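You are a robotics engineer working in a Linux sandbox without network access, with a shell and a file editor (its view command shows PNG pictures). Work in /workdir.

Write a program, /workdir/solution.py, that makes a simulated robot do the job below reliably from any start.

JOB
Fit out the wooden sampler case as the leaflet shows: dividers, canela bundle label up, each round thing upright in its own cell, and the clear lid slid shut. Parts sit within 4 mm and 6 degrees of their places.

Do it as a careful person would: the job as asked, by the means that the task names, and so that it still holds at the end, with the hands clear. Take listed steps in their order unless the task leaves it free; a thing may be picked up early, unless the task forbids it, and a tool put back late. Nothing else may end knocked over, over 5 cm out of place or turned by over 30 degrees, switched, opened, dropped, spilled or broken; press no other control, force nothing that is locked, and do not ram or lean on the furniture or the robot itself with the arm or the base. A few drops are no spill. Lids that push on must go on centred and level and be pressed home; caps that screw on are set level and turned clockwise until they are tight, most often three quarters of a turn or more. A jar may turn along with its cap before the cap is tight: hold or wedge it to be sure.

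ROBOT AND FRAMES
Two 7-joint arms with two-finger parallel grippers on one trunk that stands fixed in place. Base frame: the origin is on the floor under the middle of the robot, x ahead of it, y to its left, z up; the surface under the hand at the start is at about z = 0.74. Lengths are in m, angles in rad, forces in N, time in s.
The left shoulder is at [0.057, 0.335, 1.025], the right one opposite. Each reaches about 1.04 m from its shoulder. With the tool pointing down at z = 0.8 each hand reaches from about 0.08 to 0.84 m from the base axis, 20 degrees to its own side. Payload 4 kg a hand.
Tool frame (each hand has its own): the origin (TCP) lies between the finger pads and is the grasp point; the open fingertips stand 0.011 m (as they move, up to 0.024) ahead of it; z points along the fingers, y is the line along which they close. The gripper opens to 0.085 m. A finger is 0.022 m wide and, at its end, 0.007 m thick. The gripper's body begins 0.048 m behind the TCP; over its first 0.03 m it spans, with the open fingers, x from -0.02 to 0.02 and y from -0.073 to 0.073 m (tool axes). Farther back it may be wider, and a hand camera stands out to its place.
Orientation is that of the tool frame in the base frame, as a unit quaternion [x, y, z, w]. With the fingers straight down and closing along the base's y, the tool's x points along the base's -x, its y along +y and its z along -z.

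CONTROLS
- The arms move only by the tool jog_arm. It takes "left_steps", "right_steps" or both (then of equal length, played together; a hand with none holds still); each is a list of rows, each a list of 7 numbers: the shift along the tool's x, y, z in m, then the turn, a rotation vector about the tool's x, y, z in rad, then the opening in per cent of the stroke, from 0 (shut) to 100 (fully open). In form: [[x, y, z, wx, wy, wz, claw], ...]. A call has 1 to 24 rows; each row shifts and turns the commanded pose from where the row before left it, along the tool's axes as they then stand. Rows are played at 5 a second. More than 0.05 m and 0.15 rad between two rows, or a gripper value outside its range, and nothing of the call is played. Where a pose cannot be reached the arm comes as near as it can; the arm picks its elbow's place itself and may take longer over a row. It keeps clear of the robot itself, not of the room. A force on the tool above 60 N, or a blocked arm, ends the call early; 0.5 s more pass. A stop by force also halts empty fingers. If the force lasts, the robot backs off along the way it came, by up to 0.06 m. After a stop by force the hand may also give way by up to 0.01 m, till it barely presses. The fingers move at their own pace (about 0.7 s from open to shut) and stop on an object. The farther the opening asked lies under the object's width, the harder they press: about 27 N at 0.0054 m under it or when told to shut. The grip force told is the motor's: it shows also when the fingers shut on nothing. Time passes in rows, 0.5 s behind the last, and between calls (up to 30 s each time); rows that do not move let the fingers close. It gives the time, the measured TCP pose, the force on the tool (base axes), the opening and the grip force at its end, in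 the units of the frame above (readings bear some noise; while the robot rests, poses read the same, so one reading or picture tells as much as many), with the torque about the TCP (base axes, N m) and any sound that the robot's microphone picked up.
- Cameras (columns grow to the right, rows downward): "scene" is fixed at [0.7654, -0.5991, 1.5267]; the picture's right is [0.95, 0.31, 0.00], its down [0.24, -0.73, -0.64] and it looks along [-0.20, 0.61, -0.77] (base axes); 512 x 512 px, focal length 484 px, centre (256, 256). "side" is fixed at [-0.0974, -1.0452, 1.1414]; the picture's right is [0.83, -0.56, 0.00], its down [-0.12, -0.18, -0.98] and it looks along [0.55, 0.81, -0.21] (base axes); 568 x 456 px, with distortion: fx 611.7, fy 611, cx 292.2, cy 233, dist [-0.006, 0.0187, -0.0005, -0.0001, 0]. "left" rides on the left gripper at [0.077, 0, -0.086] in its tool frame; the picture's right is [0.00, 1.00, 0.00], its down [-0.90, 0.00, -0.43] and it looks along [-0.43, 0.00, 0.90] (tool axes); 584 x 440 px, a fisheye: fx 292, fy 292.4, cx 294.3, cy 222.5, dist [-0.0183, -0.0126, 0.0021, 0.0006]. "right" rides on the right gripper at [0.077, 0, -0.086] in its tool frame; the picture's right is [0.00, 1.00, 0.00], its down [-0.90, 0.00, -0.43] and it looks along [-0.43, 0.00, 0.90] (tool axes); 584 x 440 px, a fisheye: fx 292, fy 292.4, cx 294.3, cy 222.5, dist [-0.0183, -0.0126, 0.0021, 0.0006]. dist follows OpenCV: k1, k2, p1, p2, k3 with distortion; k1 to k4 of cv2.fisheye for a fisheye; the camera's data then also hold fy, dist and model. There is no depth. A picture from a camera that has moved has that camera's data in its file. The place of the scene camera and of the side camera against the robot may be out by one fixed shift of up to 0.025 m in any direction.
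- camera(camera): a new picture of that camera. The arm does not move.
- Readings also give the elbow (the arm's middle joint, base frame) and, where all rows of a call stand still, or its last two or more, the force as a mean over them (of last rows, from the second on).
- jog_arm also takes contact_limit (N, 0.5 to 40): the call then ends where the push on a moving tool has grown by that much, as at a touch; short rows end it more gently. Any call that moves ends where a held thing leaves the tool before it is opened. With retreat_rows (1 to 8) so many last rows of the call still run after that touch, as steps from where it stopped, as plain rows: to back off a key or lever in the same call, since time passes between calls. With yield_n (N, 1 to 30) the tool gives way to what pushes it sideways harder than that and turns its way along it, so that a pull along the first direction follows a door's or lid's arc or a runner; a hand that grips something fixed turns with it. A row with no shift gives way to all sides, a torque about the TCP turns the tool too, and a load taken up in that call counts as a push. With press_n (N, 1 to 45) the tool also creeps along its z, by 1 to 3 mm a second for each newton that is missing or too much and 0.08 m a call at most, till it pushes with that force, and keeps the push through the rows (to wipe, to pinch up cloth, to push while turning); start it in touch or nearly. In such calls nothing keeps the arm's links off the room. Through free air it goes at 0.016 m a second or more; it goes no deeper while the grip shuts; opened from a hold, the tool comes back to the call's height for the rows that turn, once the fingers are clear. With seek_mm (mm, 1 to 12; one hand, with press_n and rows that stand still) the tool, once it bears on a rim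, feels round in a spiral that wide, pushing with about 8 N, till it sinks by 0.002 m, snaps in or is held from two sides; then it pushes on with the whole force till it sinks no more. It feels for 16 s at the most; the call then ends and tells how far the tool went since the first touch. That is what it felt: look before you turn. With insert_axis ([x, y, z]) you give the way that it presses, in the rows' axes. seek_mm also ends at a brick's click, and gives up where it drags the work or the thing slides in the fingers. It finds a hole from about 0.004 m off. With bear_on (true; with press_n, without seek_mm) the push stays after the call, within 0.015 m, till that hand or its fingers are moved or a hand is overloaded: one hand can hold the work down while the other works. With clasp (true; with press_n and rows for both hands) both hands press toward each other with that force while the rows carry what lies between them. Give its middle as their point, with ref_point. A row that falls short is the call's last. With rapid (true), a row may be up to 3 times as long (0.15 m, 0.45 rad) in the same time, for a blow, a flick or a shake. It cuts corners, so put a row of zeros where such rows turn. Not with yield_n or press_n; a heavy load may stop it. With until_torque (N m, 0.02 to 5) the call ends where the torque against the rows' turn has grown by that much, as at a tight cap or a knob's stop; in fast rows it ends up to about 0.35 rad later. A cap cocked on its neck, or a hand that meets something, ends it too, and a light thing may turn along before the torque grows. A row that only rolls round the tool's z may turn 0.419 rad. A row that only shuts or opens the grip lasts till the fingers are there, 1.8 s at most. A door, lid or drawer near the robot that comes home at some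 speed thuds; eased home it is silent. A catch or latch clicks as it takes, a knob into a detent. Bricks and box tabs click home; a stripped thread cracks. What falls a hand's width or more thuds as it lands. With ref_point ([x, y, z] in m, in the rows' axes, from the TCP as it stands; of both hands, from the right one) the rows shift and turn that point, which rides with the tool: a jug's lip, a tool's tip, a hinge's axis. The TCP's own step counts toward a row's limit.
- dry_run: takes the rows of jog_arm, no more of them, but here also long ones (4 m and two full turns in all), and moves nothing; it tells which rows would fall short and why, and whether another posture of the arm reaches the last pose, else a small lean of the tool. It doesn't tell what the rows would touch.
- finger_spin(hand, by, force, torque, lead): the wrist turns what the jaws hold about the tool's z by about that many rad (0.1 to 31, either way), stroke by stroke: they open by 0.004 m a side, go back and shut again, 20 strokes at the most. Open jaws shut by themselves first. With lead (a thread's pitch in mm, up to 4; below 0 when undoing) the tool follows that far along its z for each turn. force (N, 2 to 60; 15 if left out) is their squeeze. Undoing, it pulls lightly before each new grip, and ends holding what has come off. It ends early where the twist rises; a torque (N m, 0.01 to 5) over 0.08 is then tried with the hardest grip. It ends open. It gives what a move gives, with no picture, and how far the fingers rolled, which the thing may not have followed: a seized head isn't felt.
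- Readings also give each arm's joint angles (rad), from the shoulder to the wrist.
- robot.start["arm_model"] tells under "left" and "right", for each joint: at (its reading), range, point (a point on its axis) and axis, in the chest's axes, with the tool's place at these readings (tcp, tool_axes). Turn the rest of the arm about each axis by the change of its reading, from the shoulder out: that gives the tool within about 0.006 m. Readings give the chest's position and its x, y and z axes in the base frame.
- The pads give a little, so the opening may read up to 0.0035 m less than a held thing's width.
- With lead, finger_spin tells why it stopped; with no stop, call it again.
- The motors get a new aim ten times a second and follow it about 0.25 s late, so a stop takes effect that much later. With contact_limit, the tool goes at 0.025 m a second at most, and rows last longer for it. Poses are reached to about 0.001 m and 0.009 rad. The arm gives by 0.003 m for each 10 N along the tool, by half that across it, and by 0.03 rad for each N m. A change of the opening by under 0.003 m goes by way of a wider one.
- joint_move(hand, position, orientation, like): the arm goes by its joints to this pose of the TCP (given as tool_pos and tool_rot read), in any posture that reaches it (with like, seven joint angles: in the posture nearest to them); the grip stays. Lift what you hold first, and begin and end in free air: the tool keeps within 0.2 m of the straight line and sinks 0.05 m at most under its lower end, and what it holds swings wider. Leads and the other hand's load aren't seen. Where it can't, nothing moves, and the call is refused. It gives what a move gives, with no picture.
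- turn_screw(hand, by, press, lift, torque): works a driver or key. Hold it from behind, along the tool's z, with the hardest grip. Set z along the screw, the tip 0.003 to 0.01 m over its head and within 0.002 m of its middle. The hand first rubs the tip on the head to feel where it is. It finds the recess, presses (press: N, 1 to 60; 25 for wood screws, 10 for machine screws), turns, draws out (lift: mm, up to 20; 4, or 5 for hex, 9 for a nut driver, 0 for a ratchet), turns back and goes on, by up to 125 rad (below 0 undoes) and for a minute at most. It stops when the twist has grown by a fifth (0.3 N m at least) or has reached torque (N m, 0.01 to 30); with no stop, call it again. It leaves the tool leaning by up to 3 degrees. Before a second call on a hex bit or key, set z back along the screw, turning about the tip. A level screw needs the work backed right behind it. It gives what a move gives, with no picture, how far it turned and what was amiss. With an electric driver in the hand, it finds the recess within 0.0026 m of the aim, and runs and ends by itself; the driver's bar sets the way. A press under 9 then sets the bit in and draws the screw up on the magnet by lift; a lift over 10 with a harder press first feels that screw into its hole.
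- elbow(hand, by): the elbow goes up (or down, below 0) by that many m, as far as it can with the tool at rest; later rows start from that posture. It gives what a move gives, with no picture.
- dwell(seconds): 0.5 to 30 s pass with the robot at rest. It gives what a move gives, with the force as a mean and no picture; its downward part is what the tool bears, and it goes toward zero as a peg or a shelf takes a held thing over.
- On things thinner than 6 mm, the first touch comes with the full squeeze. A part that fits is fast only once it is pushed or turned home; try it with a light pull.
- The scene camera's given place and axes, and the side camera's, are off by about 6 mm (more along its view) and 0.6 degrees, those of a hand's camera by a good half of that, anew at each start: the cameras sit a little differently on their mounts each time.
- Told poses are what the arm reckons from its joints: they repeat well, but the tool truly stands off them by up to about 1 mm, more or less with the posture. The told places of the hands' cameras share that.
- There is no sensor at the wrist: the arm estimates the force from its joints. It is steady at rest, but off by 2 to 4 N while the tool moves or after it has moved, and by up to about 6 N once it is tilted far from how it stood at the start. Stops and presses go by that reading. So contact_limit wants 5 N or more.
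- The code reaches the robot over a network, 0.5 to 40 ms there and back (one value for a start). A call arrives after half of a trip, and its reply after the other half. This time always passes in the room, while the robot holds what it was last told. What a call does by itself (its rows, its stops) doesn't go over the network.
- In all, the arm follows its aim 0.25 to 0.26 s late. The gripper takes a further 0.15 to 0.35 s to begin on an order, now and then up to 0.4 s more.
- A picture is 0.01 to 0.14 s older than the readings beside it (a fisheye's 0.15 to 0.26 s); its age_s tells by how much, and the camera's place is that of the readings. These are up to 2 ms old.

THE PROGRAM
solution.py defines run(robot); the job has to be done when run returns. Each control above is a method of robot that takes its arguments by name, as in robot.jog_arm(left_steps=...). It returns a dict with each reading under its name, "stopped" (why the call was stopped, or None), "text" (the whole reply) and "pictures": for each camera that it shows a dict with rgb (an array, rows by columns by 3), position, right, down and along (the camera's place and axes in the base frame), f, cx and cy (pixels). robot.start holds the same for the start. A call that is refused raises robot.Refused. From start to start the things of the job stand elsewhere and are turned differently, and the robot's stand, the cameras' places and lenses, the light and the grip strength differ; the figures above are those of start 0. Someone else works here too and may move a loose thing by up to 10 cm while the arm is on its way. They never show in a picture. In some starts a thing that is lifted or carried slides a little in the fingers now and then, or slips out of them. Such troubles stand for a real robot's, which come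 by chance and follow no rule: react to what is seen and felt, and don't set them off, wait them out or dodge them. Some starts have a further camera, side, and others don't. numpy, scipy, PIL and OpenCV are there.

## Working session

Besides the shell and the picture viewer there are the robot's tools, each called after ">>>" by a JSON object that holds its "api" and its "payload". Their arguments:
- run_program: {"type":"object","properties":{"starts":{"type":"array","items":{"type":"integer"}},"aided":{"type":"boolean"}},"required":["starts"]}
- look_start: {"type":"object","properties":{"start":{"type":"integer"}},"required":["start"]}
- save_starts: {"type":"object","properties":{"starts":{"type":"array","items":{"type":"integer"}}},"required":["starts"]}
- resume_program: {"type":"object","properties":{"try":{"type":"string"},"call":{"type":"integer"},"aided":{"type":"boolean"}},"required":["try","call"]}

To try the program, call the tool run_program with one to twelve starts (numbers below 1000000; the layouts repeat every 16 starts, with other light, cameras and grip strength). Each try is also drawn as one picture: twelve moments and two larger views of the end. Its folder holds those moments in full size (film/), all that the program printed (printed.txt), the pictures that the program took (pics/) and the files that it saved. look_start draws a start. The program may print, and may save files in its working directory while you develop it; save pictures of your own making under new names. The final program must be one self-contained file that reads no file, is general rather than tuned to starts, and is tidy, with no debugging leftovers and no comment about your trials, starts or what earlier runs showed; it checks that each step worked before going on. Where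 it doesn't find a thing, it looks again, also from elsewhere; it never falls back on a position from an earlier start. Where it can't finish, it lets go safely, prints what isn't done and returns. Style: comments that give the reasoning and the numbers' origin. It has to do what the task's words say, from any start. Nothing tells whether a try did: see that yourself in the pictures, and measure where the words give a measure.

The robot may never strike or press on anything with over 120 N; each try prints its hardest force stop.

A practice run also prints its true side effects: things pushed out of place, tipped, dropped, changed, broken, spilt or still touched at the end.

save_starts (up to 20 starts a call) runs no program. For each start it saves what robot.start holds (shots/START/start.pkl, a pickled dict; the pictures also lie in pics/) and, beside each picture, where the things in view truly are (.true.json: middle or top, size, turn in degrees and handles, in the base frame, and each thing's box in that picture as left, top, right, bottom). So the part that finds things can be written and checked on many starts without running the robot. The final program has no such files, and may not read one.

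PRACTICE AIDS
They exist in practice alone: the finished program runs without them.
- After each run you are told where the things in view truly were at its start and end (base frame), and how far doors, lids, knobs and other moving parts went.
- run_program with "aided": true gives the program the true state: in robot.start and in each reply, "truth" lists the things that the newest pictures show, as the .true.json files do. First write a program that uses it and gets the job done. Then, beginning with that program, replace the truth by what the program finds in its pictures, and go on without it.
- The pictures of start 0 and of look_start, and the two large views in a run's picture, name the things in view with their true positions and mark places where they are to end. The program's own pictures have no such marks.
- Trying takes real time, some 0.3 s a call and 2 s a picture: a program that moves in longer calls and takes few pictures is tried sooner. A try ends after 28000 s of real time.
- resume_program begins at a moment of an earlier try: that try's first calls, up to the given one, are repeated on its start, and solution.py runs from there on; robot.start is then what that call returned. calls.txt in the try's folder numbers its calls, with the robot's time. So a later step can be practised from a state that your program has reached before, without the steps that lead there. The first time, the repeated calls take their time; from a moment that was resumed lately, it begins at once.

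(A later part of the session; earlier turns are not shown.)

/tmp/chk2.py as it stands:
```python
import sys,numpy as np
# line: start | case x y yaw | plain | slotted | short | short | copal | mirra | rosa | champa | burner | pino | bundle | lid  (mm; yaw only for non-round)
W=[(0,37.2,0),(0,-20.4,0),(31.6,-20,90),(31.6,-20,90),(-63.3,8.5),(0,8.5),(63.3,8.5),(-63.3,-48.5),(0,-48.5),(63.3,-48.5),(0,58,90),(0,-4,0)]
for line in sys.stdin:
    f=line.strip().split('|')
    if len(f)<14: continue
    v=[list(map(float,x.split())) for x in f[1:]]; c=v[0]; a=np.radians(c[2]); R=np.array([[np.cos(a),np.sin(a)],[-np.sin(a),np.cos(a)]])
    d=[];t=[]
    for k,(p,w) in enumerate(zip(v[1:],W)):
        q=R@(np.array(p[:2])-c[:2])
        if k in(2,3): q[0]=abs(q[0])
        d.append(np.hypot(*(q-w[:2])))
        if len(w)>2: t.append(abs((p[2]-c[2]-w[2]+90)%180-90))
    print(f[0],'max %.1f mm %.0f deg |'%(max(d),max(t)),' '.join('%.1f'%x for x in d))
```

>>> {"api": "run_program", "payload": {"starts": [512,513,514,515,516,517,518,519]}}

```text
start 512: the program ran to its end; ended at 476 s after 279 calls; force stops 0; side effects: none; picture: runs/042_start512/film.png
truly, at the start (base frame, m): wooden sampler case middle [0.62, 0.006, 0.768], turned 24.0 degrees; plain long divider middle [0.706, 0.334, 0.76], turned -83.0 degrees; slotted long divider middle [0.67, 0.33, 0.76], turned -83.0 degrees; short divider middle [0.634, 0.326, 0.76], turned -83.0 degrees; short divider middle [0.598, 0.321, 0.76], turned -83.0 degrees; copal resin tin middle [0.511, 0.448, 0.756], turned 83.0 degrees; mirra resin tin middle [0.421, 0.231, 0.756], turned -121.0 degrees; rosa resin tin middle [0.437, 0.092, 0.756], turned -15.0 degrees; champa cone tub middle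 [0.539, 0.172, 0.758], turned -95.0 degrees; clay cone burner middle [0.484, 0.339, 0.755], turned 93.0 degrees; pino cone tub middle [0.776, 0.376, 0.758], turned 115.0 degrees; canela bar bundle middle [0.761, -0.205, 0.757], turned -86.0 degrees; clear sliding lid middle [0.531, -0.276, 0.749], turned 123.0 degrees; divider holder middle [0.652, 0.328, 0.748], turned -83.0 degrees
truly, at the end (base frame, m): wooden sampler case middle [0.621, 0.002, 0.768], turned 24.0 degrees; plain long divider middle [0.606, 0.036, 0.758], turned 24.0 degrees; slotted long divider middle [0.629, -0.017, 0.758], turned 24.0 degrees; short divider middle [0.601, -0.029, 0.758], turned -66.0 degrees; short divider middle [0.658, -0.004, 0.758], turned -66.0 degrees; copal resin tin middle [0.56, -0.016, 0.762], turned 51.0 degrees; mirra resin tin middle [0.618, 0.01, 0.762], turned -133.0 degrees; rosa resin tin middle [0.676, 0.035, 0.762], turned 1.0 degrees; champa cone tub middle [0.584, -0.067, 0.764], turned 176.0 degrees; clay cone burner middle [0.641, -0.042, 0.761], turned 58.0 degrees; pino cone tub middle [0.697, -0.016, 0.764], turned 88.0 degrees; canela bar bundle middle [0.598, 0.055, 0.763], turned -66.0 degrees; clear sliding lid middle [0.623, -0.002, 0.795], turned 24.0 degrees; rosa bar bundle middle [0.513, -0.687, 0.753], turned -90.0 degrees; pino bar bundle middle [0.513, -0.753, 0.753], turned -90.0 degrees; divider holder middle [0.652, 0.328, 0.748], turned -83.0 degrees
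The case is fitted out and shut.

start 513: the program ran to its end; ended at 507 s after 303 calls; force stops 0; side effects: none; picture: runs/042_start513/film.png
truly, at the start (base frame, m): wooden sampler case middle [0.519, 0.108, 0.768], turned -64.0 degrees; plain long divider middle [0.666, 0.402, 0.76], turned -87.0 degrees; slotted long divider middle [0.63, 0.4, 0.76], turned -87.0 degrees; short divider middle [0.594, 0.399, 0.76], turned -87.0 degrees; short divider middle [0.558, 0.397, 0.76], turned -87.0 degrees; copal resin tin middle [0.579, 0.293, 0.756], turned -24.0 degrees; mirra resin tin middle [0.523, 0.536, 0.756], turned -109.0 degrees; rosa resin tin middle [0.448, 0.518, 0.756], turned 62.0 degrees; champa cone tub middle [0.712, 0.18, 0.758], turned 152.0 degrees; clay cone burner middle [0.469, 0.353, 0.755], turned -76.0 degrees; pino cone tub middle [0.451, 0.452, 0.758], turned 173.0 degrees; canela bar bundle middle [0.68, -0.171, 0.757], turned -68.0 degrees; clear sliding lid middle [0.492, -0.161, 0.749], turned -92.0 degrees; divider holder middle [0.612, 0.399, 0.748], turned -87.0 degrees
truly, at the end (base frame, m): wooden sampler case middle [0.519, 0.108, 0.768], turned -64.0 degrees; plain long divider middle [0.552, 0.124, 0.758], turned 116.0 degrees; slotted long divider middle [0.502, 0.099, 0.758], turned 117.0 degrees; short divider middle [0.487, 0.127, 0.758], turned -154.0 degrees; short divider middle [0.516, 0.07, 0.758], turned -154.0 degrees; copal resin tin middle [0.499, 0.168, 0.762], turned -68.0 degrees; mirra resin tin middle [0.527, 0.111, 0.762], turned -101.0 degrees; rosa resin tin middle [0.555, 0.056, 0.762], turned 81.0 degrees; champa cone tub middle [0.449, 0.143, 0.764], turned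 -99.0 degrees; clay cone burner middle [0.476, 0.086, 0.761], turned -82.0 degrees; pino cone tub middle [0.505, 0.031, 0.764], turned 73.0 degrees; canela bar bundle middle [0.571, 0.134, 0.763], turned 26.0 degrees; clear sliding lid middle [0.516, 0.106, 0.795], turned -64.0 degrees; rosa bar bundle middle [0.513, -0.637, 0.753], turned -90.0 degrees; pino bar bundle middle [0.513, -0.703, 0.753], turned -90.0 degrees; divider holder middle [0.611, 0.399, 0.748], turned -87.0 degrees
The case is fitted out and shut.

start 514: the program ran to its end; ended at 560 s after 321 calls; force stops 0; side effects: none; picture: runs/042_start514/film.png
truly, at the start (base frame, m): wooden sampler case middle [0.678, 0.021, 0.768], turned -92.0 degrees; plain long divider middle [0.661, 0.25, 0.76], turned -69.0 degrees; slotted long divider middle [0.627, 0.237, 0.76], turned -69.0 degrees; short divider middle [0.594, 0.224, 0.76], turned -69.0 degrees; short divider middle [0.56, 0.211, 0.76], turned -69.0 degrees; copal resin tin middle [0.576, 0.417, 0.756], turned -32.0 degrees; mirra resin tin middle [0.469, 0.344, 0.756], turned 23.0 degrees; rosa resin tin middle [0.461, 0.031, 0.756], turned 15.0 degrees; champa cone tub middle [0.484, 0.141, 0.758], turned -29.0 degrees; clay cone burner middle [0.484, 0.253, 0.755], turned 1.0 degrees; pino cone tub middle [0.546, 0.063, 0.758], turned 75.0 degrees; canela bar bundle middle [0.762, -0.295, 0.757], turned 118.0 degrees; clear sliding lid middle [0.492, -0.206, 0.749], turned -179.0 degrees; divider holder middle [0.61, 0.23, 0.748], turned -69.0 degrees
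truly, at the end (base frame, m): wooden sampler case middle [0.597, 0.017, 0.768], turned -93.0 degrees; plain long divider middle [0.634, 0.014, 0.758], turned -93.0 degrees; slotted long divider middle [0.577, 0.018, 0.758], turned -93.0 degrees; short divider middle [0.578, 0.049, 0.758], turned -3.0 degrees; short divider middle [0.575, -0.014, 0.758], turned -2.0 degrees; copal resin tin middle [0.608, 0.079, 0.762], turned -100.0 degrees; mirra resin tin middle [0.605, 0.017, 0.762], turned -7.0 degrees; rosa resin tin middle [0.601, -0.047, 0.762], turned 63.0 degrees; champa cone tub middle [0.552, 0.083, 0.764], turned -40.0 degrees; clay cone burner middle [0.548, 0.019, 0.761], turned -17.0 degrees; pino cone tub middle [0.547, -0.043, 0.764], turned -84.0 degrees; canela bar bundle middle [0.655, 0.013, 0.763], turned 177.0 degrees; clear sliding lid middle [0.592, 0.017, 0.795], turned -93.0 degrees; rosa bar bundle middle [0.513, -0.737, 0.753], turned -90.0 degrees; divider holder middle [0.61, 0.23, 0.748], turned -69.0 degrees; pino bar bundle middle [0.513, -0.803, 0.753], turned -90.0 degrees
Setback: the champa tub is not in its place.
The case is fitted out and shut.

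start 515: the program ran to its end; ended at 474 s after 283 calls; force stops 0; side effects: none; picture: runs/042_start515/film.png
truly, at the start (base frame, m): wooden sampler case middle [0.559, 0.012, 0.768], turned -94.0 degrees; plain long divider middle [0.581, 0.311, 0.76], turned -79.0 degrees; slotted long divider middle [0.546, 0.304, 0.76], turned -79.0 degrees; short divider middle [0.51, 0.297, 0.76], turned -79.0 degrees; short divider middle [0.475, 0.291, 0.76], turned -79.0 degrees; copal resin tin middle [0.357, 0.209, 0.756], turned 117.0 degrees; mirra resin tin middle [0.421, 0.119, 0.756], turned 14.0 degrees; rosa resin tin middle [0.366, 0.456, 0.756], turned 43.0 degrees; champa cone tub middle [0.472, 0.196, 0.758], turned 32.0 degrees; clay cone burner middle [0.374, 0.373, 0.755], turned 104.0 degrees; pino cone tub middle [0.396, -0.106, 0.758], turned 157.0 degrees; canela bar bundle middle [0.631, -0.226, 0.757], turned 177.0 degrees; clear sliding lid middle [0.443, -0.259, 0.749], turned -78.0 degrees; divider holder middle [0.528, 0.301, 0.748], turned -79.0 degrees; leaflet middle [0.768, 0.01, 0.873], turned -90.0 degrees
truly, at the end (base frame, m): wooden sampler case middle [0.562, 0.01, 0.768], turned -93.0 degrees; plain long divider middle [0.599, 0.008, 0.758], turned -93.0 degrees; slotted long divider middle [0.542, 0.011, 0.758], turned -94.0 degrees; short divider middle [0.544, 0.042, 0.758], turned -3.0 degrees; short divider middle [0.54, -0.021, 0.758], turned -4.0 degrees; copal resin tin middle [0.573, 0.073, 0.762], turned 93.0 degrees; mirra resin tin middle [0.57, 0.01, 0.762], turned 42.0 degrees; rosa resin tin middle [0.567, -0.054, 0.762], turned 11.0 degrees; champa cone tub middle [0.518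, 0.076, 0.764], turned 51.0 degrees; clay cone burner middle [0.513, 0.013, 0.761], turned 69.0 degrees; pino cone tub middle [0.51, -0.05, 0.764], turned 149.0 degrees; canela bar bundle middle [0.619, 0.006, 0.763], turned 177.0 degrees; clear sliding lid middle [0.558, 0.009, 0.795], turned -93.0 degrees; divider holder middle [0.528, 0.301, 0.748], turned -80.0 degrees; rosa bar bundle middle [0.413, -0.737, 0.753], turned -90.0 degrees; pino bar bundle middle [0.413, -0.803, 0.753], turned -90.0 degrees
The case is fitted out and shut.

start 516: the program ran to its end; ended at 499 s after 289 calls; force stops 0; side effects: none; picture: runs/042_start516/film.png
truly, at the start (base frame, m): wooden sampler case middle [0.444, 0.056, 0.768], turned 179.0 degrees; plain long divider middle [0.66, 0.353, 0.76], turned -75.0 degrees; slotted long divider middle [0.625, 0.343, 0.76], turned -75.0 degrees; short divider middle [0.591, 0.334, 0.76], turned -75.0 degrees; short divider middle [0.556, 0.324, 0.76], turned -75.0 degrees; copal resin tin middle [0.429, 0.254, 0.756], turned 50.0 degrees; mirra resin tin middle [0.527, 0.188, 0.756], turned 89.0 degrees; rosa resin tin middle [0.64, 0.147, 0.756], turned -106.0 degrees; champa cone tub middle [0.664, 0.072, 0.758], turned -123.0 degrees; clay cone burner middle [0.495, 0.446, 0.755], turned 1.0 degrees; pino cone tub middle [0.391, 0.426, 0.758], turned -161.0 degrees; canela bar bundle middle [0.62, -0.131, 0.757], turned -12.0 degrees; clear sliding lid middle [0.442, -0.185, 0.749], turned 81.0 degrees; divider holder middle [0.608, 0.339, 0.748], turned -75.0 degrees
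truly, at the end (base frame, m): wooden sampler case middle [0.443, 0.058, 0.768], turned 179.0 degrees; plain long divider middle [0.442, 0.021, 0.758], turned -1.0 degrees; slotted long divider middle [0.443, 0.078, 0.758], turned -1.0 degrees; short divider middle [0.475, 0.078, 0.758], turned -91.0 degrees; short divider middle [0.412, 0.079, 0.758], turned -91.0 degrees; copal resin tin middle [0.505, 0.048, 0.762], turned 32.0 degrees; mirra resin tin middle [0.442, 0.05, 0.762], turned 141.0 degrees; rosa resin tin middle [0.379, 0.051, 0.762], turned -118.0 degrees; champa cone tub middle [0.506, 0.105, 0.764], turned -101.0 degrees; clay cone burner middle [0.444, 0.107, 0.761], turned -72.0 degrees; pino cone tub middle [0.38, 0.107, 0.764], turned 132.0 degrees; canela bar bundle middle [0.441, 0.0, 0.763], turned -90.0 degrees; clear sliding lid middle [0.443, 0.063, 0.795], turned 179.0 degrees; rosa bar bundle middle [0.463, -0.687, 0.753], turned -90.0 degrees; divider holder middle [0.607, 0.339, 0.748], turned -75.0 degrees; pino bar bundle middle [0.463, -0.753, 0.753], turned -90.0 degrees
The case is fitted out and shut.

start 517: the program ran to its end; ended at 502 s after 286 calls; force stops 0; side effects: none; picture: runs/042_start517/film.png
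truly, at the start (base frame, m): wooden sampler case middle [0.56, -0.024, 0.768], turned -95.0 degrees; plain long divider middle [0.598, 0.299, 0.76], turned -84.0 degrees; slotted long divider middle [0.562, 0.295, 0.76], turned -84.0 degrees; short divider middle [0.526, 0.291, 0.76], turned -84.0 degrees; short divider middle [0.49, 0.288, 0.76], turned -84.0 degrees; copal resin tin middle [0.393, 0.234, 0.756], turned 37.0 degrees; mirra resin tin middle [0.507, 0.141, 0.756], turned -139.0 degrees; rosa resin tin middle [0.423, -0.021, 0.756], turned 84.0 degrees; champa cone tub middle [0.347, 0.018, 0.758], turned 3.0 degrees; clay cone burner middle [0.598, 0.442, 0.755], turned 121.0 degrees; pino cone tub middle [0.382, 0.108, 0.758], turned 160.0 degrees; canela bar bundle middle [0.704, -0.278, 0.757], turned 105.0 degrees; clear sliding lid middle [0.403, -0.303, 0.749], turned 41.0 degrees; divider holder middle [0.544, 0.293, 0.748], turned -84.0 degrees; leaflet middle [0.784, 0.013, 0.873], turned -90.0 degrees
truly, at the end (base frame, m): wooden sampler case middle [0.562, -0.028, 0.768], turned -95.0 degrees; plain long divider middle [0.599, -0.031, 0.758], turned -95.0 degrees; slotted long divider middle [0.542, -0.026, 0.758], turned -95.0 degrees; short divider middle [0.545, 0.005, 0.758], turned -5.0 degrees; short divider middle [0.539, -0.058, 0.758], turned -5.0 degrees; copal resin tin middle [0.576, 0.035, 0.762], turned -7.0 degrees; mirra resin tin middle [0.57, -0.03, 0.762], turned -68.0 degrees; rosa resin tin middle [0.566, -0.091, 0.762], turned 129.0 degrees; champa cone tub middle [0.52, 0.038, 0.764], turned 94.0 degrees; clay cone burner middle [0.515, -0.023, 0.761], turned 133.0 degrees; pino cone tub middle [0.508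, -0.086, 0.764], turned -168.0 degrees; canela bar bundle middle [0.62, -0.033, 0.763], turned 175.0 degrees; clear sliding lid middle [0.558, -0.028, 0.795], turned -95.0 degrees; divider holder middle [0.544, 0.293, 0.748], turned -84.0 degrees; rosa bar bundle middle [0.413, -0.737, 0.753], turned -90.0 degrees; pino bar bundle middle [0.413, -0.803, 0.753], turned -90.0 degrees
The case is fitted out and shut.

start 518: the program ran to its end; ended at 675 s after 372 calls; force stops 0; side effects: none; picture: runs/042_start518/film.png
truly, at the start (base frame, m): wooden sampler case middle [0.72, -0.024, 0.768], turned -94.0 degrees; plain long divider middle [0.722, 0.254, 0.76], turned -92.0 degrees; slotted long divider middle [0.686, 0.255, 0.76], turned -92.0 degrees; short divider middle [0.65, 0.256, 0.76], turned -92.0 degrees; short divider middle [0.614, 0.257, 0.76], turned -92.0 degrees; copal resin tin middle [0.549, -0.036, 0.756], turned 174.0 degrees; mirra resin tin middle [0.5, 0.264, 0.756], turned 63.0 degrees; rosa resin tin middle [0.513, 0.196, 0.756], turned 1.0 degrees; champa cone tub middle [0.867, 0.286, 0.758], turned -158.0 degrees; clay cone burner middle [0.617, 0.149, 0.755], turned 77.0 degrees; pino cone tub middle [0.546, 0.037, 0.758], turned -123.0 degrees; canela bar bundle middle [0.758, -0.332, 0.757], turned -33.0 degrees; clear sliding lid middle [0.557, -0.26, 0.749], turned -169.0 degrees; divider holder middle [0.668, 0.255, 0.748], turned -92.0 degrees
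truly, at the end (base frame, m): wooden sampler case middle [0.599, -0.001, 0.768], turned -94.0 degrees; plain long divider middle [0.636, -0.003, 0.758], turned -94.0 degrees; slotted long divider middle [0.579, 0.001, 0.758], turned -94.0 degrees; short divider middle [0.582, 0.032, 0.758], turned -4.0 degrees; short divider middle [0.577, -0.031, 0.758], turned -3.0 degrees; copal resin tin middle [0.612, 0.061, 0.762], turned 179.0 degrees; mirra resin tin middle [0.608, -0.001, 0.762], turned 73.0 degrees; rosa resin tin middle [0.604, -0.064, 0.762], turned -29.0 degrees; champa cone tub middle [0.555, 0.066, 0.764], turned 10.0 degrees; clay cone burner middle [0.551, 0.002, 0.761], turned 137.0 degrees; pino cone tub middle [0.548, -0.059, 0.764], turned -120.0 degrees; canela bar bundle middle [0.657, -0.004, 0.763], turned -4.0 degrees; clear sliding lid middle [0.595, 0.0, 0.795], turned -94.0 degrees; rosa bar bundle middle [0.563, -0.737, 0.753], turned -90.0 degrees; divider holder middle [0.668, 0.255, 0.748], turned -92.0 degrees; pino bar bundle middle [0.563, -0.803, 0.753], turned -90.0 degrees
Setback: the plain long divider has slipped out.
The case is fitted out and shut.

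start 519: the program ran to its end; ended at 491 s after 278 calls; force stops 0; side effects: none; picture: runs/042_start519/film.png
truly, at the start (base frame, m): wooden sampler case middle [0.545, 0.013, 0.768], turned -90.0 degrees; plain long divider middle [0.552, 0.307, 0.76], turned -84.0 degrees; slotted long divider middle [0.516, 0.303, 0.76], turned -84.0 degrees; short divider middle [0.48, 0.299, 0.76], turned -84.0 degrees; short divider middle [0.445, 0.295, 0.76], turned -84.0 degrees; copal resin tin middle [0.362, -0.132, 0.756], turned -39.0 degrees; mirra resin tin middle [0.602, 0.194, 0.756], turned 81.0 degrees; rosa resin tin middle [0.4, 0.059, 0.756], turned 62.0 degrees; champa cone tub middle [0.527, 0.163, 0.758], turned 95.0 degrees; clay cone burner middle [0.394, 0.128, 0.755], turned -72.0 degrees; pino cone tub middle [0.327, 0.186, 0.758], turned 129.0 degrees; canela bar bundle middle [0.512, -0.146, 0.757], turned -86.0 degrees; clear sliding lid middle [0.518, -0.338, 0.749], turned 178.0 degrees; divider holder middle [0.498, 0.301, 0.748], turned -84.0 degrees; leaflet middle [0.784, 0.013, 0.873], turned -90.0 degrees
truly, at the end (base frame, m): wooden sampler case middle [0.542, 0.013, 0.768], turned -91.0 degrees; plain long divider middle [0.579, 0.013, 0.758], turned -90.0 degrees; slotted long divider middle [0.522, 0.013, 0.758], turned -90.0 degrees; short divider middle [0.522, 0.045, 0.758], turned -1.0 degrees; short divider middle [0.522, -0.019, 0.758], turned -1.0 degrees; copal resin tin middle [0.551, 0.076, 0.762], turned -16.0 degrees; mirra resin tin middle [0.551, 0.013, 0.762], turned 111.0 degrees; rosa resin tin middle [0.551, -0.05, 0.762], turned 39.0 degrees; champa cone tub middle [0.495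, 0.077, 0.764], turned -18.0 degrees; clay cone burner middle [0.494, 0.014, 0.761], turned -75.0 degrees; pino cone tub middle [0.495, -0.049, 0.764], turned -165.0 degrees; canela bar bundle middle [0.6, 0.013, 0.763], turned 0.0 degrees; clear sliding lid middle [0.538, 0.013, 0.795], turned -91.0 degrees; divider holder middle [0.499, 0.301, 0.748], turned -84.0 degrees; rosa bar bundle middle [0.413, -0.737, 0.753], turned -90.0 degrees; pino bar bundle middle [0.413, -0.803, 0.753], turned -90.0 degrees
The case is fitted out and shut.
```

```bash
python3 /tmp/chk2.py <<'EOF'
512|621 2 24|606 36 24|629 -17 24|601 -29 -66|658 -4 -66|560 -16|618 10|676 35|584 -67|641 -42|697 -16|598 55 -66|623 -2 24
513|519 108 -64|552 124 116|502 99 117|487 127 -154|516 70 -154|499 168|527 111|555 56|449 143|476 86|505 31|571 134 26|516 106 -64
514|597 17 -93|634 14 -93|577 18 -93|578 49 -3|575 -14 -2|608 79|605 17|601 -47|552 83|548 19|547 -43|655 13 177|592 17 -93
515|562 10 -93|599 8 -93|542 11 -94|544 42 -3|540 -21 -4|573 73|570 10|567 -54|518 76|513 13|510 -50|619 6 177|558 9 -93
516|443 58 179|442 21 -1|443 78 -1|475 78 -91|412 79 -91|505 48|442 50|379 51|506 105|444 107|380 107|441 0 -90|443 63 179
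517|562 -28 -95|599 -31 -95|542 -26 -95|545 5 -5|539 -58 -5|576 35|570 -30|566 -91|520 38|515 -23|508 -86|620 -33 175|558 -28 -95
518|599 -1 -94|636 -3 -94|579 1 -94|582 32 -4|577 -31 -3|612 61|608 -1|604 -64|555 66|551 2|548 -59|657 -4 -4|595 0 -94
519|542 13 -91|579 13 -90|522 13 -90|522 45 -1|522 -19 -1|551 76|551 13|551 -50|495 77|494 14|495 -49|600 13 0|538 13 -91
EOF
```

```text
512 max 1.7 mm 0 deg | 0.1 0.5 0.7 0.6 0.3 0.5 0.8 1.5 0.4 1.7 0.6 0.5
513 max 2.2 mm 1 deg | 0.5 1.3 0.7 1.4 0.6 0.8 1.3 1.5 0.9 2.2 0.6 0.6
514 max 1.9 mm 1 deg | 1.1 0.4 0.9 0.6 1.1 0.7 1.2 0.3 0.8 1.9 1.0 1.0
515 max 1.3 mm 1 deg | 0.2 0.4 0.7 0.6 0.8 0.7 0.4 1.1 0.7 0.7 1.3 1.2
516 max 1.2 mm 1 deg | 0.4 0.5 0.6 0.5 1.2 1.0 0.7 1.2 0.5 0.8 1.0 1.0
517 max 1.5 mm 0 deg | 0.2 0.4 0.3 0.4 0.7 1.3 1.3 1.5 1.5 0.8 0.2 0.3
518 max 2.5 mm 1 deg | 0.6 0.7 0.8 0.2 0.6 0.8 1.2 0.5 0.5 2.5 1.1 0.7
519 max 2.6 mm 1 deg | 0.7 0.5 0.6 0.9 0.6 0.5 1.7 0.4 0.5 2.6 1.0 0.1
```

>>> {"api": "run_program", "payload": {"starts": [520,521,522,523,524,525,526,527]}}

```text
start 520: the program ran to its end; ended at 517 s after 297 calls; force stops 0; side effects: none; picture: runs/043_start520/film.png
truly, at the start (base frame, m): wooden sampler case middle [0.661, 0.054, 0.768], turned -14.0 degrees; plain long divider middle [0.731, 0.345, 0.76], turned -84.0 degrees; slotted long divider middle [0.695, 0.341, 0.76], turned -84.0 degrees; short divider middle [0.659, 0.338, 0.76], turned -84.0 degrees; short divider middle [0.624, 0.334, 0.76], turned -84.0 degrees; copal resin tin middle [0.532, 0.299, 0.756], turned 63.0 degrees; mirra resin tin middle [0.493, 0.196, 0.756], turned 141.0 degrees; rosa resin tin middle [0.636, 0.5, 0.756], turned 150.0 degrees; champa cone tub middle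 [0.471, 0.076, 0.758], turned 88.0 degrees; clay cone burner middle [0.563, 0.23, 0.755], turned 118.0 degrees; pino cone tub middle [0.739, 0.198, 0.758], turned 0.0 degrees; canela bar bundle middle [0.796, -0.247, 0.757], turned -177.0 degrees; clear sliding lid middle [0.596, -0.23, 0.749], turned 131.0 degrees
truly, at the end (base frame, m): wooden sampler case middle [0.599, 0.029, 0.768], turned -13.0 degrees; plain long divider middle [0.608, 0.065, 0.758], turned -13.0 degrees; slotted long divider middle [0.595, 0.01, 0.758], turned -13.0 degrees; short divider middle [0.564, 0.017, 0.758], turned -103.0 degrees; short divider middle [0.626, 0.002, 0.758], turned -103.0 degrees; copal resin tin middle [0.541, 0.052, 0.762], turned 51.0 degrees; mirra resin tin middle [0.601, 0.037, 0.762], turned 128.0 degrees; rosa resin tin middle [0.661, 0.022, 0.762], turned 52.0 degrees; champa cone tub middle [0.528, -0.003, 0.764], turned -39.0 degrees; clay cone burner middle [0.588, -0.017, 0.761], turned 62.0 degrees; pino cone tub middle [0.65, -0.032, 0.764], turned -51.0 degrees; canela bar bundle middle [0.613, 0.086, 0.763], turned 77.0 degrees; clear sliding lid middle [0.598, 0.025, 0.795], turned -13.0 degrees; rosa bar bundle middle [0.563, -0.687, 0.753], turned -90.0 degrees; pino bar bundle middle [0.563, -0.753, 0.753], turned -90.0 degrees; divider holder middle [0.677, 0.34, 0.748], turned -84.0 degrees
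The case is fitted out and shut.

start 521: the program ran to its end; ended at 589 s after 333 calls; force stops 0; side effects: none; picture: runs/043_start521/film.png
truly, at the start (base frame, m): wooden sampler case middle [0.593, 0.042, 0.768], turned -100.0 degrees; plain long divider middle [0.666, 0.302, 0.76], turned -102.0 degrees; slotted long divider middle [0.631, 0.309, 0.76], turned -102.0 degrees; short divider middle [0.596, 0.317, 0.76], turned -102.0 degrees; short divider middle [0.561, 0.324, 0.76], turned -102.0 degrees; copal resin tin middle [0.517, 0.484, 0.756], turned -166.0 degrees; mirra resin tin middle [0.479, 0.217, 0.756], turned -107.0 degrees; rosa resin tin middle [0.436, 0.126, 0.756], turned -94.0 degrees; champa cone tub middle [0.462, 0.358, 0.758], turned -9.0 degrees; clay cone burner middle [0.609, 0.443, 0.755], turned 77.0 degrees; pino cone tub middle [0.415, 0.013, 0.758], turned 172.0 degrees; canela bar bundle middle [0.677, -0.314, 0.757], turned 67.0 degrees; clear sliding lid middle [0.474, -0.217, 0.749], turned -99.0 degrees; divider holder middle [0.613, 0.313, 0.748], turned -102.0 degrees
truly, at the end (base frame, m): wooden sampler case middle [0.592, 0.04, 0.768], turned -100.0 degrees; plain long divider middle [0.629, 0.034, 0.758], turned 80.0 degrees; slotted long divider middle [0.573, 0.044, 0.758], turned 80.0 degrees; short divider middle [0.578, 0.075, 0.758], turned 170.0 degrees; short divider middle [0.567, 0.012, 0.758], turned 170.0 degrees; copal resin tin middle [0.611, 0.101, 0.762], turned 129.0 degrees; mirra resin tin middle [0.6, 0.039, 0.762], turned -103.0 degrees; rosa resin tin middle [0.59, -0.024, 0.762], turned -125.0 degrees; champa cone tub middle [0.557, 0.11, 0.764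], turned -57.0 degrees; clay cone burner middle [0.544, 0.05, 0.761], turned 30.0 degrees; pino cone tub middle [0.534, -0.013, 0.764], turned -129.0 degrees; canela bar bundle middle [0.649, 0.03, 0.763], turned 170.0 degrees; clear sliding lid middle [0.588, 0.041, 0.795], turned -100.0 degrees; rosa bar bundle middle [0.463, -0.687, 0.753], turned -90.0 degrees; pino bar bundle middle [0.463, -0.753, 0.753], turned -90.0 degrees; divider holder middle [0.613, 0.313, 0.748], turned -102.0 degrees
Setback: the right short divider met something on its way into the case.
Setback: the lid has slipped out.
The case is fitted out and shut.

start 522: the program ran to its end; ended at 520 s after 297 calls; force stops 0; side effects: none; picture: runs/043_start522/film.png
truly, at the start (base frame, m): wooden sampler case middle [0.635, 0.075, 0.768], turned -178.0 degrees; plain long divider middle [0.732, 0.348, 0.76], turned -91.0 degrees; slotted long divider middle [0.696, 0.348, 0.76], turned -91.0 degrees; short divider middle [0.66, 0.349, 0.76], turned -91.0 degrees; short divider middle [0.624, 0.35, 0.76], turned -91.0 degrees; copal resin tin middle [0.474, 0.229, 0.756], turned -40.0 degrees; mirra resin tin middle [0.593, 0.219, 0.756], turned 106.0 degrees; rosa resin tin middle [0.442, 0.401, 0.756], turned -142.0 degrees; champa cone tub middle [0.722, 0.515, 0.758], turned 128.0 degrees; clay cone burner middle [0.474, 0.564, 0.755], turned 56.0 degrees; pino cone tub middle [0.552, 0.466, 0.758], turned -88.0 degrees; canela bar bundle middle [0.694, -0.153, 0.757], turned -18.0 degrees; clear sliding lid middle [0.504, -0.156, 0.749], turned -92.0 degrees; divider holder middle [0.678, 0.349, 0.748], turned -91.0 degrees
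truly, at the end (base frame, m): wooden sampler case middle [0.636, 0.078, 0.768], turned -177.0 degrees; plain long divider middle [0.638, 0.041, 0.758], turned -177.0 degrees; slotted long divider middle [0.636, 0.098, 0.758], turned -177.0 degrees; short divider middle [0.667, 0.1, 0.758], turned 92.0 degrees; short divider middle [0.604, 0.097, 0.758], turned 93.0 degrees; copal resin tin middle [0.7, 0.072, 0.762], turned -55.0 degrees; mirra resin tin middle [0.637, 0.07, 0.762], turned 148.0 degrees; rosa resin tin middle [0.574, 0.066, 0.762], turned 172.0 degrees; champa cone tub middle [0.697, 0.127, 0.764], turned 170.0 degrees; clay cone burner middle [0.634, 0.127, 0.761], turned 38.0 degrees; pino cone tub middle [0.571, 0.123, 0.764], turned -151.0 degrees; canela bar bundle middle [0.638, 0.02, 0.763], turned -88.0 degrees; clear sliding lid middle [0.636, 0.082, 0.795], turned -177.0 degrees; rosa bar bundle middle [0.513, -0.637, 0.753], turned -90.0 degrees; pino bar bundle middle [0.513, -0.703, 0.753], turned -90.0 degrees; copal bar bundle middle [0.513, -0.769, 0.753], turned -90.0 degrees
The case is fitted out and shut.

start 523: the program ran to its end; ended at 528 s after 318 calls; force stops 0; side effects: none; picture: runs/043_start523/film.png
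truly, at the start (base frame, m): wooden sampler case middle [0.661, 0.042, 0.768], turned -180.0 degrees; plain long divider middle [0.721, 0.266, 0.76], turned -104.0 degrees; slotted long divider middle [0.686, 0.275, 0.76], turned -104.0 degrees; short divider middle [0.651, 0.284, 0.76], turned -104.0 degrees; short divider middle [0.616, 0.293, 0.76], turned -104.0 degrees; copal resin tin middle [0.451, 0.424, 0.756], turned 127.0 degrees; mirra resin tin middle [0.424, 0.262, 0.756], turned -127.0 degrees; rosa resin tin middle [0.568, 0.469, 0.756], turned 96.0 degrees; champa cone tub middle [0.467, -0.003, 0.758], turned 85.0 degrees; clay cone burner middle [0.423, 0.34, 0.755], turned 8.0 degrees; pino cone tub middle [0.536, 0.198, 0.758], turned -76.0 degrees; canela bar bundle middle [0.7, -0.32, 0.757], turned 157.0 degrees; clear sliding lid middle [0.492, -0.227, 0.749], turned 88.0 degrees; divider holder middle [0.669, 0.279, 0.748], turned -104.0 degrees; leaflet middle [0.884, 0.013, 0.873], turned -90.0 degrees
truly, at the end (base frame, m): wooden sampler case middle [0.661, 0.045, 0.768], turned -180.0 degrees; plain long divider middle [0.66, 0.008, 0.758], turned -180.0 degrees; slotted long divider middle [0.66, 0.065, 0.758], turned -180.0 degrees; short divider middle [0.692, 0.065, 0.758], turned 90.0 degrees; short divider middle [0.629, 0.065, 0.758], turned 90.0 degrees; copal resin tin middle [0.724, 0.036, 0.762], turned 86.0 degrees; mirra resin tin middle [0.661, 0.036, 0.762], turned -111.0 degrees; rosa resin tin middle [0.597, 0.035, 0.762], turned -144.0 degrees; champa cone tub middle [0.724, 0.092, 0.764], turned 95.0 degrees; clay cone burner middle [0.66, 0.093, 0.761], turned -51.0 degrees; pino cone tub middle [0.599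, 0.092, 0.764], turned -81.0 degrees; canela bar bundle middle [0.659, -0.014, 0.763], turned 91.0 degrees; clear sliding lid middle [0.66, 0.049, 0.795], turned -180.0 degrees; rosa bar bundle middle [0.513, -0.737, 0.753], turned -90.0 degrees; pino bar bundle middle [0.513, -0.803, 0.753], turned -90.0 degrees; divider holder middle [0.669, 0.279, 0.748], turned -105.0 degrees
The case is fitted out and shut.

start 524: the program ran to its end; ended at 620 s after 345 calls; force stops 0; side effects: none; picture: runs/043_start524/film.png
truly, at the start (base frame, m): wooden sampler case middle [0.613, -0.013, 0.768], turned 93.0 degrees; plain long divider middle [0.643, 0.303, 0.76], turned -89.0 degrees; slotted long divider middle [0.607, 0.303, 0.76], turned -89.0 degrees; short divider middle [0.571, 0.302, 0.76], turned -89.0 degrees; short divider middle [0.535, 0.302, 0.76], turned -89.0 degrees; copal resin tin middle [0.435, 0.315, 0.756], turned -47.0 degrees; mirra resin tin middle [0.523, 0.405, 0.756], turned 116.0 degrees; rosa resin tin middle [0.423, -0.007, 0.756], turned -33.0 degrees; champa cone tub middle [0.606, 0.158, 0.758], turned -71.0 degrees; clay cone burner middle [0.499, 0.188, 0.755], turned 15.0 degrees; pino cone tub middle [0.357, 0.107, 0.758], turned -45.0 degrees; canela bar bundle middle [0.654, -0.304, 0.757], turned -17.0 degrees; clear sliding lid middle [0.481, -0.32, 0.749], turned -70.0 degrees; divider holder middle [0.589, 0.303, 0.748], turned -89.0 degrees
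truly, at the end (base frame, m): wooden sampler case middle [0.571, -0.014, 0.768], turned 4.0 degrees; plain long divider middle [0.568, 0.023, 0.758], turned -176.0 degrees; slotted long divider middle [0.573, -0.034, 0.758], turned -176.0 degrees; short divider middle [0.541, -0.036, 0.758], turned -86.0 degrees; short divider middle [0.604, -0.032, 0.758], turned -86.0 degrees; copal resin tin middle [0.507, -0.01, 0.762], turned -78.0 degrees; mirra resin tin middle [0.57, -0.006, 0.762], turned 38.0 degrees; rosa resin tin middle [0.633, -0.001, 0.762], turned -11.0 degrees; champa cone tub middle [0.512, -0.066, 0.764], turned -180.0 degrees; clay cone burner middle [0.575, -0.062, 0.761], turned -11.0 degrees; pino cone tub middle [0.637, -0.057, 0.764], turned -3.0 degrees; canela bar bundle middle [0.567, 0.044, 0.763], turned -86.0 degrees; clear sliding lid middle [0.572, -0.019, 0.795], turned 4.0 degrees; rosa bar bundle middle [0.463, -0.737, 0.753], turned -90.0 degrees; divider holder middle [0.588, 0.303, 0.748], turned -89.0 degrees; pino bar bundle middle [0.463, -0.803, 0.753], turned -90.0 degrees
Setback: the clay burner has slipped out.
The case is fitted out and shut.

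start 525: the program ran to its end; ended at 571 s after 316 calls; force stops 0; side effects: none; picture: runs/043_start525/film.png
truly, at the start (base frame, m): wooden sampler case middle [0.651, 0.054, 0.768], turned -89.0 degrees; plain long divider middle [0.803, 0.288, 0.76], turned -112.0 degrees; slotted long divider middle [0.77, 0.302, 0.76], turned -112.0 degrees; short divider middle [0.736, 0.315, 0.76], turned -112.0 degrees; short divider middle [0.703, 0.329, 0.76], turned -112.0 degrees; copal resin tin middle [0.499, 0.481, 0.756], turned 139.0 degrees; mirra resin tin middle [0.575, 0.234, 0.756], turned 140.0 degrees; rosa resin tin middle [0.434, -0.007, 0.756], turned 87.0 degrees; champa cone tub middle [0.431, 0.115, 0.758], turned -20.0 degrees; clay cone burner middle [0.569, 0.365, 0.755], turned -4.0 degrees; pino cone tub middle [0.468, 0.052, 0.758], turned 83.0 degrees; canela bar bundle middle [0.675, -0.317, 0.757], turned 10.0 degrees; clear sliding lid middle [0.48, -0.174, 0.749], turned -7.0 degrees; leaflet middle [0.85, -0.034, 0.873], turned -91.0 degrees; divider holder middle [0.753, 0.308, 0.748], turned -112.0 degrees
truly, at the end (base frame, m): wooden sampler case middle [0.59, 0.025, 0.768], turned -89.0 degrees; plain long divider middle [0.627, 0.025, 0.758], turned 91.0 degrees; slotted long divider middle [0.57, 0.024, 0.758], turned 91.0 degrees; short divider middle [0.569, 0.056, 0.758], turned -179.0 degrees; short divider middle [0.57, -0.007, 0.758], turned -179.0 degrees; copal resin tin middle [0.597, 0.087, 0.762], turned 85.0 degrees; mirra resin tin middle [0.598, 0.025, 0.762], turned 124.0 degrees; rosa resin tin middle [0.6, -0.039, 0.762], turned 98.0 degrees; champa cone tub middle [0.541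, 0.086, 0.764], turned -27.0 degrees; clay cone burner middle [0.54, 0.024, 0.761], turned -34.0 degrees; pino cone tub middle [0.544, -0.039, 0.764], turned -60.0 degrees; canela bar bundle middle [0.647, 0.027, 0.763], turned -179.0 degrees; clear sliding lid middle [0.586, 0.025, 0.795], turned -89.0 degrees; rosa bar bundle middle [0.513, -0.687, 0.753], turned -90.0 degrees; pino bar bundle middle [0.513, -0.753, 0.753], turned -90.0 degrees; copal bar bundle middle [0.513, -0.819, 0.753], turned -90.0 degrees
The case is fitted out and shut.

start 526: the program ran to its end; ended at 532 s after 308 calls; force stops 0; side effects: none; picture: runs/043_start526/film.png
truly, at the start (base frame, m): wooden sampler case middle [0.564, 0.063, 0.768], turned -179.0 degrees; plain long divider middle [0.631, 0.255, 0.76], turned -111.0 degrees; slotted long divider middle [0.597, 0.268, 0.76], turned -111.0 degrees; short divider middle [0.564, 0.28, 0.76], turned -111.0 degrees; short divider middle [0.53, 0.293, 0.76], turned -111.0 degrees; copal resin tin middle [0.454, 0.208, 0.756], turned -129.0 degrees; mirra resin tin middle [0.415, 0.078, 0.756], turned 79.0 degrees; rosa resin tin middle [0.426, 0.296, 0.756], turned -50.0 degrees; champa cone tub middle [0.336, 0.356, 0.758], turned -168.0 degrees; clay cone burner middle [0.355, 0.12, 0.755], turned -179.0 degrees; pino cone tub middle [0.494, -0.079, 0.758], turned -130.0 degrees; canela bar bundle middle [0.584, -0.232, 0.757], turned 173.0 degrees; clear sliding lid middle [0.405, -0.236, 0.749], turned 179.0 degrees; divider holder middle [0.58, 0.274, 0.748], turned -111.0 degrees; leaflet middle [0.784, 0.013, 0.873], turned -90.0 degrees
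truly, at the end (base frame, m): wooden sampler case middle [0.565, 0.063, 0.768], turned -178.0 degrees; plain long divider middle [0.566, 0.026, 0.758], turned -178.0 degrees; slotted long divider middle [0.564, 0.083, 0.758], turned -178.0 degrees; short divider middle [0.596, 0.084, 0.758], turned 91.0 degrees; short divider middle [0.533, 0.082, 0.758], turned 92.0 degrees; copal resin tin middle [0.629, 0.054, 0.762], turned -93.0 degrees; mirra resin tin middle [0.565, 0.055, 0.762], turned 53.0 degrees; rosa resin tin middle [0.502, 0.053, 0.762], turned -81.0 degrees; champa cone tub middle [0.626, 0.114, 0.764], turned 69.0 degrees; clay cone burner middle [0.563, 0.112, 0.761], turned 153.0 degrees; pino cone tub middle [0.501, 0.109, 0.764], turned -60.0 degrees; canela bar bundle middle [0.567, 0.005, 0.763], turned 92.0 degrees; clear sliding lid middle [0.565, 0.067, 0.795], turned -178.0 degrees; rosa bar bundle middle [0.413, -0.737, 0.753], turned -90.0 degrees; divider holder middle [0.58, 0.274, 0.748], turned -110.0 degrees; pino bar bundle middle [0.413, -0.803, 0.753], turned -90.0 degrees
The case is fitted out and shut.

start 527: the program ran to its end; ended at 563 s after 323 calls; force stops 0; side effects: none; picture: runs/043_start527/film.png
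truly, at the start (base frame, m): wooden sampler case middle [0.658, 0.079, 0.768], turned 74.0 degrees; plain long divider middle [0.711, 0.305, 0.76], turned -105.0 degrees; slotted long divider middle [0.677, 0.315, 0.76], turned -105.0 degrees; short divider middle [0.642, 0.324, 0.76], turned -105.0 degrees; short divider middle [0.607, 0.334, 0.76], turned -105.0 degrees; copal resin tin middle [0.448, -0.039, 0.756], turned -128.0 degrees; mirra resin tin middle [0.535, 0.411, 0.756], turned -56.0 degrees; rosa resin tin middle [0.501, 0.332, 0.756], turned -174.0 degrees; champa cone tub middle [0.514, 0.234, 0.758], turned -2.0 degrees; clay cone burner middle [0.46, 0.483, 0.755], turned -99.0 degrees; pino cone tub middle [0.508, 0.072, 0.758], turned 100.0 degrees; canela bar bundle middle [0.708, -0.155, 0.757], turned 178.0 degrees; clear sliding lid middle [0.524, -0.27, 0.749], turned -37.0 degrees; divider holder middle [0.659, 0.32, 0.748], turned -105.0 degrees
truly, at the end (base frame, m): wooden sampler case middle [0.619, -0.026, 0.768], turned 14.0 degrees; plain long divider middle [0.61, 0.01, 0.758], turned 14.0 degrees; slotted long divider middle [0.624, -0.046, 0.758], turned 14.0 degrees; short divider middle [0.593, -0.053, 0.758], turned 104.0 degrees; short divider middle [0.655, -0.038, 0.758], turned 105.0 degrees; copal resin tin middle [0.558, -0.033, 0.762], turned -104.0 degrees; mirra resin tin middle [0.617, -0.018, 0.762], turned -102.0 degrees; rosa resin tin middle [0.678, -0.003, 0.762], turned 165.0 degrees; champa cone tub middle [0.571, -0.088, 0.764], turned -101.0 degrees; clay cone burner middle [0.631, -0.073, 0.761], turned -175.0 degrees; pino cone tub middle [0.691, -0.058, 0.764], turned 135.0 degrees; canela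 bar bundle middle [0.604, 0.029, 0.763], turned 104.0 degrees; clear sliding lid middle [0.621, -0.03, 0.795], turned 14.0 degrees; rosa bar bundle middle [0.513, -0.687, 0.753], turned -90.0 degrees; pino bar bundle middle [0.513, -0.753, 0.753], turned -90.0 degrees; divider holder middle [0.659, 0.32, 0.748], turned -105.0 degrees
The case is fitted out and shut.
```

```bash
python3 /tmp/chk2.py <<'EOF'
520|599 29 -13|608 65 -13|595 10 -13|564 17 -103|626 2 -103|541 52|601 37|661 22|528 -3|588 -17|650 -32|613 86 77|598 25 -13
521|592 40 -100|629 34 80|573 44 80|578 75 170|567 12 170|611 101|600 39|590 -24|557 110|544 50|534 -13|649 30 170|588 41 -100
522|636 78 -177|638 41 -177|636 98 -177|667 100 92|604 97 93|700 72|637 70|574 66|697 127|634 127|571 123|638 20 -88|636 82 -177
523|661 45 -180|660 8 -180|660 65 -180|692 65 90|629 65 90|724 36|661 36|597 35|724 92|660 93|599 92|659 -14 91|660 49 -180
524|571 -14 4|568 23 -176|573 -34 -176|541 -36 -86|604 -32 -86|507 -10|570 -6|633 -1|512 -66|575 -62|637 -57|567 44 -86|572 -19 4
525|590 25 -89|627 25 91|570 24 91|569 56 -179|570 -7 -179|597 87|598 25|600 -39|541 86|540 24|544 -39|647 27 -179|586 25 -89
526|565 63 -178|566 26 -178|564 83 -178|596 84 91|533 82 92|629 54|565 55|502 53|626 114|563 112|501 109|567 5 92|565 67 -178
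527|619 -26 14|610 10 14|624 -46 14|593 -53 104|655 -38 105|558 -33|617 -18|678 -3|571 -88|631 -73|691 -58|604 29 104|621 -30 14
EOF
cd /workdir; python3 - <<'EOF'
import glob,cv2,numpy as np
ims=[]
for d in sorted(glob.glob('runs/04[23]_*')):
    f=sorted(glob.glob(d+'/pics/*_left.png')+glob.glob(d+'/pics/*_right.png'))[-1]
    im=cv2.imread(f)[0:340,40:544].copy(); cv2.putText(im,d[-3:],(4,24),0,.8,(0,255,255),2); ims.append(cv2.resize(im,None,fx=.75,fy=.75,interpolation=cv2.INTER_AREA))
cv2.imwrite('/tmp/m.png',np.vstack([np.hstack(ims[i:i+4]) for i in range(0,16,4)]))
EOF
```

```text
520 max 1.9 mm 0 deg | 0.7 1.1 0.5 0.8 1.8 0.3 1.9 1.9 1.3 0.5 1.1 0.1
521 max 1.9 mm 0 deg | 0.6 1.2 0.5 0.4 0.4 0.6 0.6 1.9 1.6 1.2 0.1 0.3
522 max 2.8 mm 1 deg | 0.2 1.1 0.6 0.9 0.9 0.7 0.8 2.8 0.8 0.8 1.0 0.2
523 max 2.2 mm 1 deg | 1.0 1.1 0.6 0.4 0.6 0.5 1.7 1.5 1.1 2.0 2.2 1.0
524 max 1.2 mm 0 deg | 0.4 0.7 0.2 0.3 0.3 0.6 0.6 1.1 0.7 1.1 0.1 1.2
525 max 1.6 mm 0 deg | 0.7 0.8 0.5 0.6 1.5 0.5 0.9 1.6 1.5 1.4 1.4 0.1
526 max 2.8 mm 1 deg | 0.3 0.5 0.1 0.3 2.8 0.6 0.7 0.7 0.6 1.0 0.0 0.1
527 max 2.5 mm 1 deg | 0.1 0.2 0.2 0.6 2.5 0.3 0.7 1.7 0.3 1.2 1.6 1.0
```

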